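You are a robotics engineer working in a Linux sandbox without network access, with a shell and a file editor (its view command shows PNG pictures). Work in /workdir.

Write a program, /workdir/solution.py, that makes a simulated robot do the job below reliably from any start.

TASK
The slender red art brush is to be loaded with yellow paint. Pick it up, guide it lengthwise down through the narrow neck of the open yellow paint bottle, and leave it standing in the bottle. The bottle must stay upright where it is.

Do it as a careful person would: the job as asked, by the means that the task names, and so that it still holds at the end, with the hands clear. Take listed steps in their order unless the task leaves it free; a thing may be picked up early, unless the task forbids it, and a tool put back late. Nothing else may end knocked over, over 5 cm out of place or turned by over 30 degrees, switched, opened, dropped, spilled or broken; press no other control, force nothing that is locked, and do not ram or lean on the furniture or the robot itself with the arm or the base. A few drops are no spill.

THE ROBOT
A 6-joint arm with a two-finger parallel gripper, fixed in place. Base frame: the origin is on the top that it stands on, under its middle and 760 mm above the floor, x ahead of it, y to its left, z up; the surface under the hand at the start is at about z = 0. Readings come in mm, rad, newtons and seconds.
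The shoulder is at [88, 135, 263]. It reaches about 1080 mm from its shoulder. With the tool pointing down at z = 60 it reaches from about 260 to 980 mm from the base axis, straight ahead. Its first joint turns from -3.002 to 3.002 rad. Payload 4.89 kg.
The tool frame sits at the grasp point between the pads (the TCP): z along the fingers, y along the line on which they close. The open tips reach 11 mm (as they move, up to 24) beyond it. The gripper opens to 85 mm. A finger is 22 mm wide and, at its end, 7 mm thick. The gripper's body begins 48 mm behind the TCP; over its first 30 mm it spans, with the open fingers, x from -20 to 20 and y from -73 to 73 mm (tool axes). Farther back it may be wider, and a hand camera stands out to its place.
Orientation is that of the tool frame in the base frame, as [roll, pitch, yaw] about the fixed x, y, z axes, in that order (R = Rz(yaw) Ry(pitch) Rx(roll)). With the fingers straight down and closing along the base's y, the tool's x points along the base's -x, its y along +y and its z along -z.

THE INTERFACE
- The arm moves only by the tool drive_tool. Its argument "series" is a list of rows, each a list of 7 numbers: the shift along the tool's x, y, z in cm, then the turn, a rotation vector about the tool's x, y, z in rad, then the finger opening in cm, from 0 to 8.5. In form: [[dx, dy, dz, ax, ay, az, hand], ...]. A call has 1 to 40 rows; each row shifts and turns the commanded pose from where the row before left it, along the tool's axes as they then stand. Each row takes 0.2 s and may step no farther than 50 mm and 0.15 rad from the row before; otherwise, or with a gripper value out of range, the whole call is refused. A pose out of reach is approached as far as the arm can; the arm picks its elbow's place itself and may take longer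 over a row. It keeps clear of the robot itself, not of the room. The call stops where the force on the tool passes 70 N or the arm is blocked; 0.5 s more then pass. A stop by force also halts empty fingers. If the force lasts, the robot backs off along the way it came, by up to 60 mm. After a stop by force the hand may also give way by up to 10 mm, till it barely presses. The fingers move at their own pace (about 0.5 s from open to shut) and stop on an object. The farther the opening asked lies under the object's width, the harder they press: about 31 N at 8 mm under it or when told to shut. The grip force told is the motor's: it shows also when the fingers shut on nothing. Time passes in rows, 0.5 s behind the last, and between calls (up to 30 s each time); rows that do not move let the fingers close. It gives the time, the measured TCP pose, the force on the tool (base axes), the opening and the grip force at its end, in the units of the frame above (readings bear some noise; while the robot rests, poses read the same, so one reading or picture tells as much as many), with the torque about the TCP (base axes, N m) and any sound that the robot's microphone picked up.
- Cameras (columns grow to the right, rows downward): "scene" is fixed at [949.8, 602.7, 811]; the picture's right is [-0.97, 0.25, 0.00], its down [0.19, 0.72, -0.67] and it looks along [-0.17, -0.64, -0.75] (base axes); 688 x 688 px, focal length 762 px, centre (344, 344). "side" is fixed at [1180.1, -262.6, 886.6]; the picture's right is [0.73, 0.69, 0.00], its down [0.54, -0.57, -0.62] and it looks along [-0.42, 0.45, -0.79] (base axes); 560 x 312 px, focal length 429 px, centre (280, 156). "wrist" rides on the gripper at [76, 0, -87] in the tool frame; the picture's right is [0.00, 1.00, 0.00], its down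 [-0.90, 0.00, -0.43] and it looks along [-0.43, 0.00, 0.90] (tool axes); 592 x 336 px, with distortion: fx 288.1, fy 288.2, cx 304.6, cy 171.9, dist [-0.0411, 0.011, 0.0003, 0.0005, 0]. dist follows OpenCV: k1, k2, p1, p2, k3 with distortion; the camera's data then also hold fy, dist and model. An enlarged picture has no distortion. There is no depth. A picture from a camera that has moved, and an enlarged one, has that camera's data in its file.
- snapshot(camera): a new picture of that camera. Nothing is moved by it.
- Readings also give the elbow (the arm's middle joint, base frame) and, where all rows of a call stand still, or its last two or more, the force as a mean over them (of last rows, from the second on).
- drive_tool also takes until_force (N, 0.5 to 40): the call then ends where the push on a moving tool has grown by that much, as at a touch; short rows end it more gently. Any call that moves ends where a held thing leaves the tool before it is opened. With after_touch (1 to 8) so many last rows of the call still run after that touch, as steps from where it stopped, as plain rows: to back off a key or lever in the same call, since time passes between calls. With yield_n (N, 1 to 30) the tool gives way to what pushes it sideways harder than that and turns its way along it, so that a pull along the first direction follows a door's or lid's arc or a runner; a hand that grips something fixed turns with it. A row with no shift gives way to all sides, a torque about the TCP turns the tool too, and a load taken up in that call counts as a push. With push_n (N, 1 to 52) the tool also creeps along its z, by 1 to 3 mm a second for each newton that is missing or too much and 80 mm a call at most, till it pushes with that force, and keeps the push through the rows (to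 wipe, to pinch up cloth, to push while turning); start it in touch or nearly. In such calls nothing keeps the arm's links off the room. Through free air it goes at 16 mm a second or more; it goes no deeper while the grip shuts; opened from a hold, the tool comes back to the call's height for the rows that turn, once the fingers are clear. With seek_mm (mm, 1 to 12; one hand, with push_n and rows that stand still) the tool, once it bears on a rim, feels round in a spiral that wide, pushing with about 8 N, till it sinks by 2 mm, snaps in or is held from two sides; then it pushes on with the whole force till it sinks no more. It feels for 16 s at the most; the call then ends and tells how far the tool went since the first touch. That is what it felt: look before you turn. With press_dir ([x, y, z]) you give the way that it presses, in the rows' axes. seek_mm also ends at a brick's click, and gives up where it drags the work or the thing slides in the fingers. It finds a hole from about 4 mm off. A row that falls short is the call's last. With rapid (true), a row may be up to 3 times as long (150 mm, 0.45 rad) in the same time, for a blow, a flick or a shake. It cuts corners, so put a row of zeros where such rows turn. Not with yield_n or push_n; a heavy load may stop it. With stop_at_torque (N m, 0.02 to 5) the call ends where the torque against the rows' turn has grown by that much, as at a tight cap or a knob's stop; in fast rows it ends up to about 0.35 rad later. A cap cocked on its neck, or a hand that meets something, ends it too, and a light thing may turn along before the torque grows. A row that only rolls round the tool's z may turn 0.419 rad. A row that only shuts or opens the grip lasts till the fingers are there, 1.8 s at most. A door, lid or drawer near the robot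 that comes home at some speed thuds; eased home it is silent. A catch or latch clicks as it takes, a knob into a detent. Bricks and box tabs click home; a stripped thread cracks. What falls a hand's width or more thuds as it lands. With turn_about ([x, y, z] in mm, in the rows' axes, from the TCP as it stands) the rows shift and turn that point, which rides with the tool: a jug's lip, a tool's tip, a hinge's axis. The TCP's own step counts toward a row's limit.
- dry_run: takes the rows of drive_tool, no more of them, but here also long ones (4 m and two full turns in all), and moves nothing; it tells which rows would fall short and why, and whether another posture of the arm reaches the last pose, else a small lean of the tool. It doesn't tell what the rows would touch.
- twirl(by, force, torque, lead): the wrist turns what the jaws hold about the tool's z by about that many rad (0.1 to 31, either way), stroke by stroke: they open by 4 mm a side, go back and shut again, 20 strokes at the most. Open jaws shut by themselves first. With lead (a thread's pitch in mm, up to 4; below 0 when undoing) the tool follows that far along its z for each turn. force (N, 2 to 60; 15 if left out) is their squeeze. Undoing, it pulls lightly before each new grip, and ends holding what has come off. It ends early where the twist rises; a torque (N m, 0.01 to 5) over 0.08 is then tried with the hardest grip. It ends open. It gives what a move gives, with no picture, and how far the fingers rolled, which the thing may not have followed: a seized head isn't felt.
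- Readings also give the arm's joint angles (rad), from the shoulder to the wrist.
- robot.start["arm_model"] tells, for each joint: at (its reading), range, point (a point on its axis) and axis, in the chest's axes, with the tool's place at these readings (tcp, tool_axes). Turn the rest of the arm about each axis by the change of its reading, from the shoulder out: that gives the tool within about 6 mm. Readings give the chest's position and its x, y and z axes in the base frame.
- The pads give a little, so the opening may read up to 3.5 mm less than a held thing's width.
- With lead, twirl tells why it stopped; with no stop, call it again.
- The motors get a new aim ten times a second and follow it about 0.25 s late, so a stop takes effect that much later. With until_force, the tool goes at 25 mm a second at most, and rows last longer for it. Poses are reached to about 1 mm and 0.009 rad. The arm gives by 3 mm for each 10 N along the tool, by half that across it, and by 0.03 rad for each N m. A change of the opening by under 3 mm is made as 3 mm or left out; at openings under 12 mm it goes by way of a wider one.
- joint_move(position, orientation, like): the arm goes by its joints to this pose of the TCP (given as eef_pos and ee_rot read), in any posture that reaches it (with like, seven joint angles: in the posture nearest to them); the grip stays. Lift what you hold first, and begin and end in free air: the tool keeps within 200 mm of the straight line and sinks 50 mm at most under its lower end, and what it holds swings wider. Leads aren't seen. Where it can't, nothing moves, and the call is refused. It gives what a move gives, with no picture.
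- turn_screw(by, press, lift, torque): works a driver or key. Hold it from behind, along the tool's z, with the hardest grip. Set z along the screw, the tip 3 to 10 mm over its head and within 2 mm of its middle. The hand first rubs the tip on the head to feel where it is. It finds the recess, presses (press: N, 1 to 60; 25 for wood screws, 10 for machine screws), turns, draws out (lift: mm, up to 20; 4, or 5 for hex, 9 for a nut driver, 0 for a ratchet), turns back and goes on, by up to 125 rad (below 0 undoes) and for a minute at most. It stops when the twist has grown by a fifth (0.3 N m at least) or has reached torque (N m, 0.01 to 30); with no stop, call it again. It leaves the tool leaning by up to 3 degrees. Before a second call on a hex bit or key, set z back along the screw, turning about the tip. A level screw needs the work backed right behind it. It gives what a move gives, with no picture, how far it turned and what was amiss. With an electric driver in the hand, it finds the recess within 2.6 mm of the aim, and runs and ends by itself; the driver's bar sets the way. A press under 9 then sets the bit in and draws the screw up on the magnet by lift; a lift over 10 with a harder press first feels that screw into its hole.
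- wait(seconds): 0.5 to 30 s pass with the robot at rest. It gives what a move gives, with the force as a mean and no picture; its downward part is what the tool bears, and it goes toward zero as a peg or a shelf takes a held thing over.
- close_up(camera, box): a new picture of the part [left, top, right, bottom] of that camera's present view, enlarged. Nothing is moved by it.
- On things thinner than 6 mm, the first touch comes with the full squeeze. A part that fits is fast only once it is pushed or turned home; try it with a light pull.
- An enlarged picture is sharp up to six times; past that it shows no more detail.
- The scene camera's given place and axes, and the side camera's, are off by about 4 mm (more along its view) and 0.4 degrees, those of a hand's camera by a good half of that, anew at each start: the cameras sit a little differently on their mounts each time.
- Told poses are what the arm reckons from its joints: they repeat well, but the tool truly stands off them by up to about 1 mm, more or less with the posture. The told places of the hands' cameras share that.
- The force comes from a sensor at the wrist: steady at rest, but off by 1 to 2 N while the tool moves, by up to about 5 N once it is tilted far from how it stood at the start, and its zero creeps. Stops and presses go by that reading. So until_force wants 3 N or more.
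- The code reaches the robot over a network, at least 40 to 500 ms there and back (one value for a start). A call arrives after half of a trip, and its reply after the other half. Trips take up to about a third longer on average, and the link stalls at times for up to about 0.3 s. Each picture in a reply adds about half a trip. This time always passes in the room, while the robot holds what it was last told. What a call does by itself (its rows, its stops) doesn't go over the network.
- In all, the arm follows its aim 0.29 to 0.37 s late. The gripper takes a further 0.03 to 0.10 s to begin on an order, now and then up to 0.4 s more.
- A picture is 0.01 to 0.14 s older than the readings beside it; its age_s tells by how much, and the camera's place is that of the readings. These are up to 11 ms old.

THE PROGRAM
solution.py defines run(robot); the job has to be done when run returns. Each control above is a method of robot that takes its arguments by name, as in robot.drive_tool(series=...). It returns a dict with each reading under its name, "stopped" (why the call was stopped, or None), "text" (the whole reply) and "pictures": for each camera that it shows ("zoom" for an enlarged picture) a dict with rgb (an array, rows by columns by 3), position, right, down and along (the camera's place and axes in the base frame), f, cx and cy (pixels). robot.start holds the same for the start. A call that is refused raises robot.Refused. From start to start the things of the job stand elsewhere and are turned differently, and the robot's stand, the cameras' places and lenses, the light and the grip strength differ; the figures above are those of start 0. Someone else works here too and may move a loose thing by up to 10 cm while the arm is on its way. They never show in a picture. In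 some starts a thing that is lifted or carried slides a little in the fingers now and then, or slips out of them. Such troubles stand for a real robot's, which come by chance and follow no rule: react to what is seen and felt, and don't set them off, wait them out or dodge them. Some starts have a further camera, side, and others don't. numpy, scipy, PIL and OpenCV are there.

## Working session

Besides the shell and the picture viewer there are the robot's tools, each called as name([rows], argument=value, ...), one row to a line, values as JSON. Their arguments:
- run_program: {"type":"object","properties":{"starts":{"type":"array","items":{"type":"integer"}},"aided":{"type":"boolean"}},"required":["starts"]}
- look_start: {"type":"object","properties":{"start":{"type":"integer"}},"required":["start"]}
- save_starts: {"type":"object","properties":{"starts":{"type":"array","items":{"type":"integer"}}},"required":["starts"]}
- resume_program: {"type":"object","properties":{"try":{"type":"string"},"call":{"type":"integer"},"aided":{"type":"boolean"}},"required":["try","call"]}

Start 0 reads:
t: 0.0
eef_pos: [518.4, 41.0, 365.3]
ee_rot: [-3.14, 0.0, -3.14]
ft_force: [0.0, 0.0, 0.0]
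ft_torque: [0.0, 0.0, 0.0]
grip_width: 85.2
finger_force: 0.1
joint angles: [-0.206, -0.103, 0.0, 1.874, 1.773, 1.573, -0.206]
elbow: [18.8, 16.0, 685.9]
chest position: [-0.0, 0.1, 263.0]
chest axes: [[1.0, 0.0, 0.0], [0.0, 1.0, 0.0], [0.0, 0.0, 1.0]]
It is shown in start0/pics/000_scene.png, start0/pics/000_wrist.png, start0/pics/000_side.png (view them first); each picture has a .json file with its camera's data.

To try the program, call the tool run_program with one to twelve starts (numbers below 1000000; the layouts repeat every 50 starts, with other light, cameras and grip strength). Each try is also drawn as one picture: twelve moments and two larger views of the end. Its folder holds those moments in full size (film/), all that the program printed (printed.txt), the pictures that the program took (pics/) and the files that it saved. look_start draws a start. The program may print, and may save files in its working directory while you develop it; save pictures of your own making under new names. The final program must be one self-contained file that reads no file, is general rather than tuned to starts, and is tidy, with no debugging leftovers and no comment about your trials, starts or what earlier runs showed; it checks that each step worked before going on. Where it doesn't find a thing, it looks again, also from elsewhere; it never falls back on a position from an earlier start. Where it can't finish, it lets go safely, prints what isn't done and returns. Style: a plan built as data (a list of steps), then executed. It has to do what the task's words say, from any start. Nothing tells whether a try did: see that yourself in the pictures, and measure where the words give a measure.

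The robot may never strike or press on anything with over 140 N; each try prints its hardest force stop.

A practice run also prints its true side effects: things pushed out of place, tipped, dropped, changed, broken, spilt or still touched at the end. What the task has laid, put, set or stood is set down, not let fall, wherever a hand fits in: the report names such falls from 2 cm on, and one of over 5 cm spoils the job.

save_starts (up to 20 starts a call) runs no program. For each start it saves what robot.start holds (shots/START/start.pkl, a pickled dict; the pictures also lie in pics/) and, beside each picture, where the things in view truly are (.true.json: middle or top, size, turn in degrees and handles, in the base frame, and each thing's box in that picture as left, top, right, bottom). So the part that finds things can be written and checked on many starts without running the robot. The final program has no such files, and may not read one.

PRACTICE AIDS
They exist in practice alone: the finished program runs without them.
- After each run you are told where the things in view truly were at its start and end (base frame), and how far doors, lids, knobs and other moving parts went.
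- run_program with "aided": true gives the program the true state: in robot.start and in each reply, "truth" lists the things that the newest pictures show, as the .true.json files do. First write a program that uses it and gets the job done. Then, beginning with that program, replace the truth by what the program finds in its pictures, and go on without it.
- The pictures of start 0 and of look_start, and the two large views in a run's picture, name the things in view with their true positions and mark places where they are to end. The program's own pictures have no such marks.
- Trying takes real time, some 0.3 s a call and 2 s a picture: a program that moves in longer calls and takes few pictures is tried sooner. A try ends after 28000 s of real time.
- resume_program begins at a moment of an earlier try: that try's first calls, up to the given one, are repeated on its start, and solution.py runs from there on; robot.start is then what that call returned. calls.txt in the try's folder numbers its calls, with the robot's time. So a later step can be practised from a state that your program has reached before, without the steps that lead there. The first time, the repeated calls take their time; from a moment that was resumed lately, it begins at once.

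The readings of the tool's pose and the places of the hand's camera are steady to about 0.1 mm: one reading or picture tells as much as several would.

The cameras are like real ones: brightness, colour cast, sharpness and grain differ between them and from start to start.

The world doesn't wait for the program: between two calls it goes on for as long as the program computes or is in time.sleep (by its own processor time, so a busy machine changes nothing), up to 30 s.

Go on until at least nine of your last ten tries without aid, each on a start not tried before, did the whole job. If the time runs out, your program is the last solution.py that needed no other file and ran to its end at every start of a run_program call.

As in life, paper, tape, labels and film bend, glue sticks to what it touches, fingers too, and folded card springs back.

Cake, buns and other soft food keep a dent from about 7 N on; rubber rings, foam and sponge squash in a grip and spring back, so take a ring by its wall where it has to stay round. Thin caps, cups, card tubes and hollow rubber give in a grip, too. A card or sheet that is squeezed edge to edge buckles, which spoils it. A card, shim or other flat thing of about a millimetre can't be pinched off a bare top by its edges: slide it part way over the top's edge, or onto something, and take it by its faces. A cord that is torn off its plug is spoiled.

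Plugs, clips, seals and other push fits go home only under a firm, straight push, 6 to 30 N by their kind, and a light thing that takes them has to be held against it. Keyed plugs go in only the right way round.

```bash
cd /workdir; ls -laR . | head -50; cat start0/pics/*.json; nproc; python3 -V; python3 -c "import cv2, scipy, numpy; print(cv2.__version__, scipy.__version__, numpy.__version__)"
```

```text
.:
total 16
drwxr-xr-x  4 agent agent 4096 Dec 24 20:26 .
drwxr-xr-x 22 root  root  4096 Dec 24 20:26 ..
drwxr-xr-x  2 agent agent 4096 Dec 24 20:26 pics
drwxr-xr-x  3 agent agent 4096 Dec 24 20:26 start0

./pics:
total 8
drwxr-xr-x 2 agent agent 4096 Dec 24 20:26 .
drwxr-xr-x 4 agent agent 4096 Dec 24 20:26 ..

./start0:
total 12
drwxr-xr-x 3 agent agent 4096 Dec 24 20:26 .
drwxr-xr-x 4 agent agent 4096 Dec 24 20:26 ..
drwxr-xr-x 2 agent agent 4096 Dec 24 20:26 pics

./start0/pics:
total 1220
drwxr-xr-x 2 agent agent   4096 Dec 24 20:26 .
drwxr-xr-x 3 agent agent   4096 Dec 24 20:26 ..
-rw-r--r-- 1 agent agent    195 Jan  1  1970 000_scene.json
-rw-r--r-- 1 agent agent 666085 Jan  1  1970 000_scene.png
-rw-r--r-- 1 agent agent    196 Jan  1  1970 000_side.json
-rw-r--r-- 1 agent agent 284519 Jan  1  1970 000_side.png
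-rw-r--r-- 1 agent agent    270 Jan  1  1970 000_wrist.json
-rw-r--r-- 1 agent agent 273974 Jan  1  1970 000_wrist.png
{"position": [949.8, 602.7, 811.0], "right": [-0.9684, 0.2493, 0.0], "down": [0.1861, 0.7228, -0.6656], "along": [-0.1659, -0.6445, -0.7464], "f": 761.6, "cx": 344.0, "cy": 344.0, "age_s": 0.047}{"position": [1180.1, -262.6, 886.6], "right": [0.7281, 0.6854, 0.0], "down": [0.5399, -0.5735, -0.6162], "along": [-0.4223, 0.4486, -0.7876], "f": 428.6, "cx": 280.0, "cy": 156.0, "age_s": 0.047}{"position": [442.3, 41.1, 451.2], "right": [-0.0014, 1.0, -0.0016], "down": [0.9021, 0.0019, 0.4314], "along": [0.4314, -0.0008, -0.9021], "f": 288.1, "cx": 304.6, "cy": 171.9, "fy": 288.2, "dist": [-0.0411, 0.011, 0.0003, 0.0005, 0], "model": "radial", "age_s": 0.039}2
Python 3.13.15
4.12.0 1.16.1 2.3.5
```

View /workdir/start0/pics/000_scene.png

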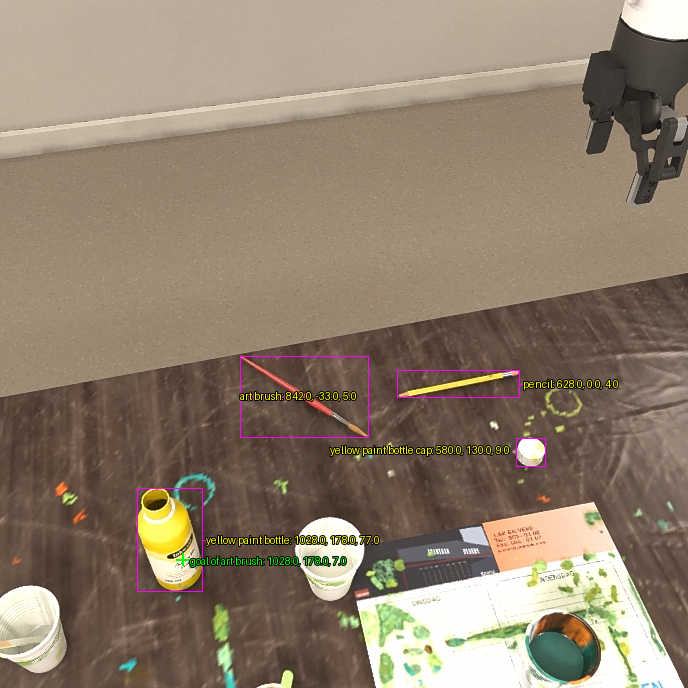

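View /workdir/start0/pics/000_wrist.png

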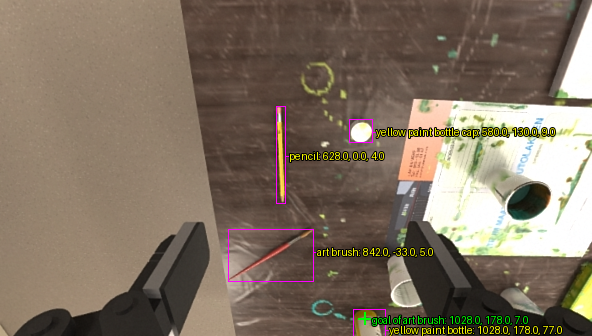

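View /workdir/start0/pics/000_side.png

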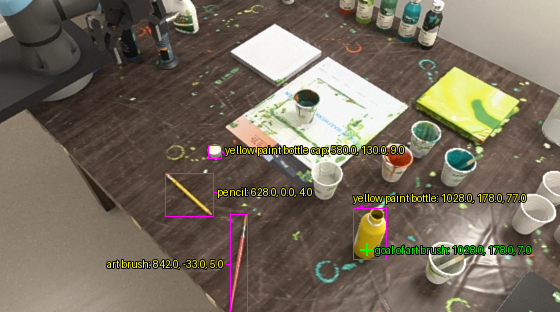

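save_starts(starts=[0,1,2,3,4,5,6,7,8,9,10,11,12,13,14,15,16,17,18,19])

```text
shots/0: start.pkl, pics/000_scene.true.json, pics/000_wrist.true.json, pics/000_side.true.json
shots/1: start.pkl, pics/000_scene.true.json, pics/000_wrist.true.json, pics/000_side.true.json
shots/2: start.pkl, pics/000_scene.true.json, pics/000_wrist.true.json, pics/000_side.true.json
shots/3: start.pkl, pics/000_scene.true.json, pics/000_wrist.true.json, pics/000_side.true.json
shots/4: start.pkl, pics/000_scene.true.json, pics/000_wrist.true.json, pics/000_side.true.json
shots/5: start.pkl, pics/000_scene.true.json, pics/000_wrist.true.json, pics/000_side.true.json
shots/6: start.pkl, pics/000_scene.true.json, pics/000_wrist.true.json, pics/000_side.true.json
shots/7: start.pkl, pics/000_scene.true.json, pics/000_wrist.true.json, pics/000_side.true.json
shots/8: start.pkl, pics/000_scene.true.json, pics/000_wrist.true.json, pics/000_side.true.json
shots/9: start.pkl, pics/000_scene.true.json, pics/000_wrist.true.json, pics/000_side.true.json
shots/10: start.pkl, pics/000_scene.true.json, pics/000_wrist.true.json, pics/000_side.true.json
shots/11: start.pkl, pics/000_scene.true.json, pics/000_wrist.true.json, pics/000_side.true.json
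shots/12: start.pkl, pics/000_scene.true.json, pics/000_wrist.true.json, pics/000_side.true.json
shots/13: start.pkl, pics/000_scene.true.json, pics/000_wrist.true.json, pics/000_side.true.json
shots/14: start.pkl, pics/000_scene.true.json, pics/000_wrist.true.json, pics/000_side.true.json
shots/15: start.pkl, pics/000_scene.true.json, pics/000_wrist.true.json, pics/000_side.true.json
shots/16: start.pkl, pics/000_scene.true.json, pics/000_wrist.true.json, pics/000_side.true.json
shots/17: start.pkl, pics/000_scene.true.json, pics/000_wrist.true.json, pics/000_side.true.json
shots/18: start.pkl, pics/000_scene.true.json, pics/000_wrist.true.json, pics/000_side.true.json
shots/19: start.pkl, pics/000_scene.true.json, pics/000_wrist.true.json, pics/000_side.true.json
```

```bash
cd /workdir; ls shots/0 shots/0/pics; cat shots/0/pics/000_scene.true.json; echo; python3 -c "
import pickle
d=pickle.load(open('shots/0/start.pkl','rb'))
for k,v in d.items():
    if k=='pictures':
        for c,p in v.items(): print(c,{a:(b if a!='rgb' else b.shape) for a,b in p.items()})
    else: print(k,v)
"
```

```text
shots/0:
pics
start.pkl

shots/0/pics:
000_scene.json
000_scene.png
000_scene.true.json
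000_side.json
000_side.png
000_side.true.json
000_wrist.json
000_wrist.png
000_wrist.true.json
{"time_s": 0.0, "things": [{"name": "art brush", "centre": [842.0, -33.0, 5.0], "size": [225.0, 9.0, 10.0], "yaw": 127.0, "tilt": 0, "foot_top_z": [0.0, 10.0], "box": [240, 356, 368, 437]}, {"name": "yellow paint bottle", "centre": [1028.0, 178.0, 77.0], "size": [52.0, 52.0, 153.0], "yaw": -144.0, "tilt": 0, "foot_top_z": [0.0, 153.0], "box": [137, 488, 202, 591]}, {"name": "yellow paint bottle cap", "centre": [580.0, 130.0, 9.0], "size": [33.0, 33.0, 17.0], "yaw": 0.0, "tilt": 0, "foot_top_z": [0.0, 17.0], "box": [516, 438, 545, 466]}, {"name": "pencil", "centre": [628.0, 0.0, 4.0], "size": [172.0, 8.0, 8.0], "yaw": 0.0, "tilt": 0, "foot_top_z": [0.0, 8.0], "box": [397, 370, 519, 397]}]}
stopped None
text t: 0.0
eef_pos: [518.4, 41.0, 365.3]
ee_rot: [-3.14, 0.0, -3.14]
ft_force: [0.0, 0.0, 0.0]
ft_torque: [0.0, 0.0, 0.0]
grip_width: 85.2
finger_force: 0.1
joint angles: [-0.206, -0.103, 0.0, 1.874, 1.773, 1.573, -0.206]
elbow: [18.8, 16.0, 685.9]
chest position: [-0.0, 0.1, 263.0]
chest axes: [[1.0, 0.0, 0.0], [0.0, 1.0, 0.0], [0.0, 0.0, 1.0]]
t 0.0
eef_pos [518.4, 41.0, 365.3]
ee_rot [-3.14, 0.0, -3.14]
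ft_force [0.0, 0.0, 0.0]
ft_torque [0.0, 0.0, 0.0]
grip_width 85.2
finger_force 0.1
joint angles [-0.206, -0.103, 0.0, 1.874, 1.773, 1.573, -0.206]
elbow [18.8, 16.0, 685.9]
chest position [-0.0, 0.1, 263.0]
chest axes [[1.0, 0.0, 0.0], [0.0, 1.0, 0.0], [0.0, 0.0, 1.0]]
scene {'position': array([949.8, 602.7, 811. ]), 'right': array([-0.9684,  0.2493,  0.    ]), 'down': array([ 0.1861,  0.7228, -0.6656]), 'along': array([-0.1659, -0.6445, -0.7464]), 'f': 761.6, 'cx': 344.0, 'cy': 344.0, 'age_s': 0.047, 'rgb': (688, 688, 3)}
wrist {'position': array([442.3,  41.1, 451.2]), 'right': array([-0.0014,  1.    , -0.0016]), 'down': array([0.9021, 0.0019, 0.4314]), 'along': array([ 4.314e-01, -8.000e-04, -9.021e-01]), 'f': 288.1, 'cx': 304.6, 'cy': 171.9, 'fy': 288.2, 'dist': array([-0.0411,  0.011 ,  0.0003,  0.0005,  0.    ]), 'model': 'radial', 'age_s': 0.039, 'rgb': (336, 592, 3)}
side {'position': array([1180.1, -262.6,  886.6]), 'right': array([0.7281, 0.6854, 0.    ]), 'down': array([ 0.5399, -0.5735, -0.6162]), 'along': array([-0.4223,  0.4486, -0.7876]), 'f': 428.6, 'cx': 280.0, 'cy': 156.0, 'age_s': 0.047, 'rgb': (312, 560, 3)}
arm_model {'at': [-0.2056, -0.10297, 0.0, 1.87536, 1.77291, 1.57167, -0.20682], 'range': [[-2.96706, 2.96706], [-1.65806, 1.95477], [0.0, 0.0], [0.03491, 2.86234], [-1.15192, 4.76475], [-2.96706, 2.96706], [-3.05433, 3.05433]], 'point': [[60.0, 0.0, 0.0], [88.2, 135.1, 0.0], [88.2, 135.1, 0.0], [18.6, 15.8, 422.8], [394.6, -62.6, 344.3], [420.6, 61.7, 344.3], [518.5, 41.2, 244.4]], 'axis': [[0.0, 0.0, 1.0], [0.2042, 0.9789, 0.0], [0.0, 0.0, 0.0], [0.2042, 0.9789, 0.0], [-0.2042, -0.9789, 0.0], [-0.9789, 0.2042, -0.0005], [0.0003, -0.001, -1.0]], 'slides': [False, False, False, False, False, False, False], 'tcp': [518.5, 41.0, 102.3], 'tool_axes':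 [[-1.0, -0.0011, -0.0003], [-0.0011, 1.0, -0.001], [0.0003, -0.001, -1.0]]}
```

save_starts(starts=[20,21,22,23,24,25,26,27,28,29,30,31,32,33,34])

```text
shots/20: start.pkl, pics/000_scene.true.json, pics/000_wrist.true.json, pics/000_side.true.json
shots/21: start.pkl, pics/000_scene.true.json, pics/000_wrist.true.json, pics/000_side.true.json
shots/22: start.pkl, pics/000_scene.true.json, pics/000_wrist.true.json, pics/000_side.true.json
shots/23: start.pkl, pics/000_scene.true.json, pics/000_wrist.true.json, pics/000_side.true.json
shots/24: start.pkl, pics/000_scene.true.json, pics/000_wrist.true.json, pics/000_side.true.json
shots/25: start.pkl, pics/000_scene.true.json, pics/000_wrist.true.json, pics/000_side.true.json
shots/26: start.pkl, pics/000_scene.true.json, pics/000_wrist.true.json, pics/000_side.true.json
shots/27: start.pkl, pics/000_scene.true.json, pics/000_wrist.true.json, pics/000_side.true.json
shots/28: start.pkl, pics/000_scene.true.json, pics/000_wrist.true.json, pics/000_side.true.json
shots/29: start.pkl, pics/000_scene.true.json, pics/000_wrist.true.json, pics/000_side.true.json
shots/30: start.pkl, pics/000_scene.true.json, pics/000_wrist.true.json, pics/000_side.true.json
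shots/31: start.pkl, pics/000_scene.true.json, pics/000_wrist.true.json, pics/000_side.true.json
shots/32: start.pkl, pics/000_scene.true.json, pics/000_wrist.true.json, pics/000_side.true.json
shots/33: start.pkl, pics/000_scene.true.json, pics/000_wrist.true.json, pics/000_side.true.json
shots/34: start.pkl, pics/000_scene.true.json, pics/000_wrist.true.json, pics/000_side.true.json
```

```bash
cd /workdir; cat > summ.py <<'E'
import pickle, json, glob, numpy as np, cv2
for s in range(35):
    d=pickle.load(open(f'shots/{s}/start.pkl','rb'))
    th={}
    seen={}
    for f in glob.glob(f'shots/{s}/pics/*.true.json'):
        for t in json.load(open(f))['things']:
            th[t['name']]=t
            seen.setdefault(t['name'],[]).append(f.split('_')[-1][:2])
    b=th.get('art brush');o=th.get('yellow paint bottle')
    print(s,list(d['pictures']),d['eef_pos'],'| B',b['centre'],b['size'],b['yaw'],''.join(seen['art brush']),'| O',o['centre'],o['size'],''.join(seen['yellow paint bottle']), [(k[:6],v['centre'][:2]) for k,v in th.items() if k not in('art brush','yellow paint bottle')])
for s in range(0,35,3):
    d=pickle.load(open(f'shots/{s}/start.pkl','rb'))
    print(s,{c:(p['position'].tolist(),p['f'],p['rgb'].shape) for c,p in d['pictures'].items()}, d['joint angles'], d['chest position'],d['chest axes'])
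for k,cam in enumerate(['scene','wrist','side']):
  for g in range(3):
    ims=[]
    for s in range(g*12,min(35,g*12+12)):
        d=pickle.load(open(f'shots/{s}/start.pkl','rb'))
        if cam not in d['pictures']: continue
        im=d['pictures'][cam]['rgb'][:,:,::-1].copy()
        im=cv2.resize(im,(480,480) if cam=='scene' else (480,272),interpolation=cv2.INTER_AREA)
        cv2.putText(im,str(s),(5,25),0,0.9,(0,0,255),2)
        ims.append(im)
    while len(ims)%4: ims.append(ims[0]*0)
    cv2.imwrite(f'pics/m_{cam}{g}.png',np.vstack([np.hstack(ims[i:i+4]) for i in range(0,len(ims),4)]))
E
python3 summ.py
```

```text
0 ['scene', 'wrist', 'side'] [518.4, 41.0, 365.3] | B [842.0, -33.0, 5.0] [225.0, 9.0, 10.0] 127.0 wrsisc | O [1028.0, 178.0, 77.0] [52.0, 52.0, 153.0] wrsisc [('yellow', [580.0, 130.0]), ('pencil', [628.0, 0.0])]
1 ['scene', 'wrist', 'side'] [524.5, 12.7, 466.1] | B [708.0, -39.0, 5.0] [225.0, 9.0, 10.0] 135.0 wrsisc | O [488.0, 117.0, 77.0] [52.0, 52.0, 153.0] wrsisc []
2 ['scene', 'wrist', 'side'] [482.3, -392.3, 398.6] | B [1012.0, 196.0, 5.0] [225.0, 9.0, 10.0] 57.0 wrsisc | O [870.0, -87.0, 77.0] [52.0, 52.0, 153.0] wrsisc []
3 ['scene', 'wrist', 'side'] [507.7, 56.7, 385.7] | B [788.0, 11.0, 5.0] [225.0, 9.0, 10.0] -85.0 wrsisc | O [466.0, 88.0, 77.0] [52.0, 52.0, 153.0] wrsisc [('yellow', [530.0, 130.0]), ('pencil', [491.0, 0.0])]
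4 ['scene', 'wrist', 'side'] [557.6, 0.6, 400.8] | B [1029.0, -44.0, 5.0] [225.0, 9.0, 10.0] 101.0 wrsisc | O [783.0, -83.0, 77.0] [52.0, 52.0, 153.0] wrsisc [('pencil', [666.0, 0.0]), ('yellow', [580.0, 130.0])]
5 ['scene', 'wrist', 'side'] [564.5, -160.2, 372.0] | B [979.0, 21.0, 5.0] [225.0, 9.0, 10.0] -161.0 wrsisc | O [709.0, 109.0, 77.0] [52.0, 52.0, 153.0] wrsisc [('pencil', [573.0, 0.0])]
6 ['scene', 'wrist', 'side'] [436.3, -180.1, 442.3] | B [895.0, -7.0, 5.0] [225.0, 9.0, 10.0] 96.0 wrsisc | O [631.0, 70.0, 77.0] [52.0, 52.0, 153.0] wrsisc []
7 ['scene', 'wrist', 'side'] [538.4, 138.7, 423.9] | B [1014.0, 81.0, 5.0] [225.0, 9.0, 10.0] -76.0 wrsisc | O [796.0, -15.0, 77.0] [52.0, 52.0, 153.0] wrsisc [('yellow', [580.0, 130.0]), ('torch ', [200.0, 266.0])]
8 ['scene', 'wrist', 'side'] [468.4, -367.5, 374.3] | B [999.0, 6.0, 5.0] [225.0, 9.0, 10.0] -93.0 wrsisc | O [849.0, -107.0, 77.0] [52.0, 52.0, 153.0] wrsisc []
9 ['scene', 'wrist', 'side'] [505.1, 50.7, 459.8] | B [613.0, 15.0, 5.0] [225.0, 9.0, 10.0] 34.0 wrsisc | O [355.0, 97.0, 77.0] [52.0, 52.0, 153.0] wrsisc []
10 ['scene', 'wrist', 'side'] [445.3, -129.4, 426.1] | B [945.0, 56.0, 5.0] [225.0, 9.0, 10.0] 130.0 wrsisc | O [738.0, 151.0, 77.0] [52.0, 52.0, 153.0] wrsisc []
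11 ['scene', 'wrist', 'side'] [481.1, 202.1, 414.5] | B [627.0, -63.0, 5.0] [225.0, 9.0, 10.0] -165.0 wrsisc | O [689.0, 59.0, 77.0] [52.0, 52.0, 153.0] wrsisc [('yellow', [530.0, 130.0]), ('torch ', [150.0, 266.0]), ('torch ', [150.0, 239.0]), ('layere', [622.0, 386.0])]
12 ['scene', 'wrist', 'side'] [322.1, -316.5, 456.3] | B [946.0, -9.0, 5.0] [225.0, 9.0, 10.0] -129.0 wrsisc | O [691.0, -96.0, 77.0] [52.0, 52.0, 153.0] wrsisc []
13 ['scene', 'wrist', 'side'] [425.0, -133.2, 457.8] | B [885.0, -36.0, 5.0] [225.0, 9.0, 10.0] 3.0 wrsisc | O [845.0, 17.0, 77.0] [52.0, 52.0, 153.0] wrsisc []
14 ['scene', 'wrist', 'side'] [551.3, 232.8, 417.5] | B [916.0, -25.0, 5.0] [225.0, 9.0, 10.0] -150.0 wrsisc | O [911.0, 117.0, 77.0] [52.0, 52.0, 153.0] wrsisc [('layere', [622.0, 386.0]), ('yellow', [530.0, 130.0])]
15 ['scene', 'wrist', 'side'] [373.0, 370.0, 384.8] | B [1028.0, -84.0, 5.0] [225.0, 9.0, 10.0] -148.0 wrsisc | O [655.0, 118.0, 77.0] [52.0, 52.0, 153.0] wrsisc [('torch ', [200.0, 266.0]), ('torch ', [200.0, 239.0]), ('gas to', [200.0, 292.0]), ('water ', [100.0, 420.0]), ('blank ', [423.0, 528.0]), ('butane', [100.0, 210.0])]
16 ['scene', 'wrist', 'side'] [412.9, 379.2, 461.5] | B [677.0, -94.0, 5.0] [225.0, 9.0, 10.0] 7.0 wrsisc | O [628.0, 114.0, 77.0] [52.0, 52.0, 153.0] wrsisc [('torch ', [150.0, 266.0])]
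17 ['scene', 'wrist', 'side'] [550.3, 181.2, 403.4] | B [816.0, -37.0, 5.0] [225.0, 9.0, 10.0] -101.0 wrsisc | O [806.0, 167.0, 77.0] [52.0, 52.0, 153.0] wrsisc [('white ', [665.0, 233.0]), ('layere', [472.0, 386.0]), ('yellow', [380.0, 130.0]), ('orange', [748.0, 377.0])]
18 ['scene', 'wrist', 'side'] [404.4, -341.3, 437.2] | B [1057.0, 35.0, 5.0] [225.0, 9.0, 10.0] 78.0 wrsisc | O [720.0, 77.0, 77.0] [52.0, 52.0, 153.0] wrsisc []
19 ['scene', 'wrist', 'side'] [481.7, -156.2, 448.0] | B [911.0, -5.0, 5.0] [225.0, 9.0, 10.0] -15.0 wrsisc | O [939.0, 82.0, 77.0] [52.0, 52.0, 153.0] wrsisc []
20 ['scene', 'wrist', 'side'] [528.5, -115.5, 442.3] | B [737.0, -33.0, 5.0] [225.0, 9.0, 10.0] 88.0 wrsisc | O [903.0, 68.0, 77.0] [52.0, 52.0, 153.0] wrsisc []
21 ['scene', 'wrist', 'side'] [487.3, 272.6, 382.6] | B [824.0, 39.0, 5.0] [225.0, 9.0, 10.0] 110.0 wrsisc | O [626.0, -63.0, 77.0] [52.0, 52.0, 153.0] wrsisc [('layere', [622.0, 386.0]), ('yellow', [530.0, 130.0]), ('torch ', [150.0, 266.0]), ('torch ', [150.0, 239.0]), ('paint-', [644.0, 417.0])]
22 ['scene', 'wrist', 'side'] [433.5, 128.0, 462.8] | B [1063.0, 57.0, 5.0] [225.0, 9.0, 10.0] -101.0 wrsisc | O [877.0, -68.0, 77.0] [52.0, 52.0, 153.0] wrsisc [('torch ', [200.0, 266.0]), ('torch ', [200.0, 239.0])]
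23 ['scene', 'wrist', 'side'] [609.3, 161.1, 383.7] | B [916.0, 109.0, 5.0] [225.0, 9.0, 10.0] 143.0 wrsisc | O [651.0, 64.0, 77.0] [52.0, 52.0, 153.0] wrsisc [('yellow', [580.0, 130.0]), ('layere', [672.0, 386.0]), ('pencil', [540.0, 0.0]), ('white ', [865.0, 233.0])]
24 ['scene', 'wrist', 'side'] [423.2, 285.7, 462.9] | B [1048.0, -92.0, 5.0] [225.0, 9.0, 10.0] 164.0 wrsisc | O [1017.0, 131.0, 77.0] [52.0, 52.0, 153.0] wrsisc [('torch ', [150.0, 266.0]), ('torch ', [150.0, 239.0])]
25 ['scene', 'wrist', 'side'] [474.0, 191.3, 371.4] | B [864.0, 76.0, 5.0] [225.0, 9.0, 10.0] 158.0 wrsisc | O [689.0, 149.0, 77.0] [52.0, 52.0, 153.0] wrsisc [('yellow', [530.0, 130.0]), ('torch ', [150.0, 266.0]), ('torch ', [150.0, 239.0]), ('layere', [622.0, 386.0]), ('pencil', [503.0, 0.0]), ('gas to', [150.0, 292.0])]
26 ['scene', 'wrist', 'side'] [376.4, 227.4, 377.9] | B [987.0, 31.0, 5.0] [225.0, 9.0, 10.0] 173.0 wrsisc | O [731.0, 139.0, 77.0] [52.0, 52.0, 153.0] wrsisc [('torch ', [200.0, 266.0]), ('torch ', [200.0, 239.0]), ('gas to', [200.0, 292.0]), ('butane', [100.0, 210.0]), ('yellow', [580.0, 130.0]), ('water ', [100.0, 420.0])]
27 ['scene', 'wrist', 'side'] [395.8, 308.7, 416.4] | B [1069.0, 50.0, 5.0] [225.0, 9.0, 10.0] -12.0 wrsisc | O [1059.0, 178.0, 77.0] [52.0, 52.0, 153.0] wrsisc [('torch ', [200.0, 266.0]), ('torch ', [200.0, 239.0]), ('gas to', [200.0, 292.0]), ('water ', [71.0, 410.0])]
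28 ['scene', 'wrist', 'side'] [420.4, 441.0, 430.8] | B [917.0, 18.0, 5.0] [225.0, 9.0, 10.0] -23.0 wrsisc | O [733.0, 92.0, 77.0] [52.0, 52.0, 153.0] wrsisc [('torch ', [200.0, 266.0]), ('blank ', [423.0, 528.0]), ('gas to', [200.0, 292.0])]
29 ['scene', 'wrist', 'side'] [479.7, 353.6, 368.4] | B [796.0, 21.0, 5.0] [225.0, 9.0, 10.0] 57.0 wrsisc | O [593.0, -94.0, 77.0] [52.0, 52.0, 153.0] wrsisc [('torch ', [200.0, 266.0]), ('layere', [672.0, 386.0]), ('torch ', [200.0, 239.0]), ('blank ', [423.0, 528.0]), ('gas to', [200.0, 292.0]), ('paint-', [694.0, 417.0]), ('yellow', [580.0, 130.0])]
30 ['scene', 'wrist', 'side'] [445.7, 124.8, 430.2] | B [922.0, 100.0, 5.0] [225.0, 9.0, 10.0] -151.0 wrsisc | O [771.0, -8.0, 77.0] [52.0, 52.0, 153.0] wrsisc [('torch ', [200.0, 266.0]), ('torch ', [200.0, 239.0]), ('yellow', [580.0, 130.0])]
31 ['scene', 'wrist', 'side'] [516.4, -143.6, 394.2] | B [831.0, 2.0, 5.0] [225.0, 9.0, 10.0] -71.0 wrsisc | O [384.0, 90.0, 77.0] [52.0, 52.0, 153.0] wrsisc [('pencil', [396.0, 0.0])]
32 ['scene', 'wrist', 'side'] [543.5, -177.6, 460.6] | B [1021.0, 61.0, 5.0] [225.0, 9.0, 10.0] 34.0 wrsisc | O [1080.0, 233.0, 77.0] [52.0, 52.0, 153.0] wrsisc []
33 ['scene', 'wrist', 'side'] [426.1, -102.0, 443.3] | B [724.0, 2.0, 5.0] [225.0, 9.0, 10.0] 104.0 wrsisc | O [836.0, 115.0, 77.0] [52.0, 52.0, 153.0] wrsisc []
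34 ['scene', 'wrist', 'side'] [484.3, -282.0, 467.6] | B [862.0, 21.0, 5.0] [225.0, 9.0, 10.0] -50.0 wrsisc | O [694.0, 212.0, 77.0] [52.0, 52.0, 153.0] wrsisc []
0 {'scene': ([949.8, 602.7, 811.0], 761.6, (688, 688, 3)), 'wrist': ([442.3, 41.1, 451.2], 288.1, (336, 592, 3)), 'side': ([1180.1, -262.6, 886.6], 428.6, (312, 560, 3))} [-0.206, -0.103, 0.0, 1.874, 1.773, 1.573, -0.206] [-0.0, 0.1, 263.0] [[1.0, 0.0, 0.0], [0.0, 1.0, 0.0], [0.0, 0.0, 1.0]]
3 {'scene': ([956.8, 604.1, 639.3], 748.3, (688, 688, 3)), 'wrist': ([432.6, 56.6, 472.5], 288.1, (336, 592, 3)), 'side': ([63.3, -582.0, 639.5], 428.6, (312, 560, 3))} [-0.176, -0.133, 0.0, 1.847, 1.709, 1.569, -0.176] [0.0, -0.1, 263.1] [[1.0, 0.0, 0.0], [0.0, 1.0, 0.0], [0.0, 0.0, 1.0]]
6 {'scene': ([1097.1, -464.7, 795.0], 735.2, (688, 688, 3)), 'wrist': ([360.8, -179.3, 528.8], 288.1, (336, 592, 3)), 'side': ([146.1, 435.9, 708.6], 428.6, (312, 560, 3))} [-0.771, -0.23, 0.0, 1.782, 1.552, 1.573, -0.773] [0.1, 0.0, 262.9] [[1.0, 0.0, 0.0], [0.0, 1.0, 0.0], [0.0, 0.0, 1.0]]
9 {'scene': ([224.7, 652.1, 775.2], 758.7, (688, 688, 3)), 'wrist': ([429.2, 50.1, 545.8], 288.1, (336, 592, 3)), 'side': ([861.6, 874.4, 946.0], 428.6, (312, 560, 3))} [-0.19, -0.152, 0.0, 1.674, 1.524, 1.571, -0.19] [-0.1, -0.0, 263.1] [[1.0, 0.0, 0.0], [0.0, 1.0, 0.0], [0.0, 0.0, 1.0]]
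12 {'scene': ([854.5, -862.3, 742.3], 636.7, (688, 688, 3)), 'wrist': ([246.3, -317.0, 542.7], 288.1, (336, 592, 3)), 'side': ([787.2, 640.3, 742.3], 358.5, (312, 560, 3))} [-1.211, -0.244, 0.0, 1.758, 1.513, 1.573, -1.211] [-0.1, 0.2, 262.7] [[1.0, 0.0, 0.0], [0.0, 1.0, 0.0], [0.0, 0.0, 1.0]]
15 {'scene': ([783.0, 724.6, 938.4], 609.3, (688, 688, 3)), 'wrist': ([296.7, 370.2, 471.2], 288.1, (336, 592, 3)), 'side': ([946.9, -452.4, 953.2], 319.2, (312, 560, 3))} [0.588, -0.051, 0.0, 1.777, 1.726, 1.571, 0.588] [-0.3, -0.0, 263.1] [[1.0, 0.0, 0.0], [0.0, 1.0, 0.0], [0.0, 0.0, 1.0]]
18 {'scene': ([998.6, -724.5, 880.6], 587.3, (688, 688, 3)), 'wrist': ([328.2, -341.8, 523.3], 288.1, (336, 592, 3)), 'side': ([748.7, 578.8, 880.5], 363.0, (312, 560, 3))} [-1.061, -0.061, 0.0, 1.653, 1.593, 1.569, -1.061] [-0.1, 0.1, 262.9] [[1.0, 0.0, 0.0], [0.0, 1.0, 0.0], [0.0, 0.0, 1.0]]
21 {'scene': ([979.9, -474.2, 674.4], 797.3, (688, 688, 3)), 'wrist': ([411.1, 272.4, 469.0], 288.1, (336, 592, 3)), 'side': ([1022.9, 660.6, 620.7], 334.8, (312, 560, 3))} [0.3, 0.005, 0.0, 1.728, 1.731, 1.571, 0.298] [0.1, 0.0, 263.0] [[1.0, 0.0, 0.0], [0.0, 1.0, 0.0], [0.0, 0.0, 1.0]]
24 {'scene': ([1168.0, 702.3, 811.5], 624.9, (688, 688, 3)), 'wrist': ([347.9, 285.4, 549.3], 288.1, (336, 592, 3)), 'side': ([1413.1, -297.9, 811.5], 269.3, (312, 560, 3))} [0.372, -0.117, 0.0, 1.637, 1.52, 1.569, 0.372] [0.1, -0.1, 263.0] [[1.0, 0.0, 0.0], [0.0, 1.0, 0.0], [0.0, 0.0, 1.0]]
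27 {'scene': ([1288.7, -194.4, 918.9], 629.0, (688, 688, 3)), 'wrist': ([320.8, 308.4, 502.9], 288.1, (336, 592, 3)), 'side': ([675.3, 850.0, 838.3], 428.6, (312, 560, 3))} [0.445, -0.129, 0.0, 1.766, 1.635, 1.571, 0.445] [-0.0, 0.2, 263.1] [[1.0, 0.0, 0.0], [0.0, 1.0, 0.0], [0.0, 0.0, 1.0]]
30 {'scene': ([1062.0, 633.8, 751.9], 755.7, (688, 688, 3)), 'wrist': ([370.3, 124.3, 516.5], 288.1, (336, 592, 3)), 'side': ([908.3, -579.6, 752.0], 428.6, (312, 560, 3))} [-0.024, -0.26, 0.0, 1.834, 1.574, 1.571, -0.023] [0.2, -0.0, 263.0] [[1.0, 0.0, 0.0], [0.0, 1.0, 0.0], [0.0, 0.0, 1.0]]
33 {'scene': ([905.8, 419.5, 854.5], 760.9, (688, 688, 3)), 'wrist': ([350.8, -102.0, 529.6], 288.1, (336, 592, 3)), 'side': ([1047.3, -234.9, 854.5], 428.6, (312, 560, 3))} [-0.632, -0.325, 0.0, 1.847, 1.52, 1.571, -0.634] [0.2, 0.1, 263.1] [[1.0, 0.0, 0.0], [0.0, 1.0, 0.0], [0.0, 0.0, 1.0]]
```

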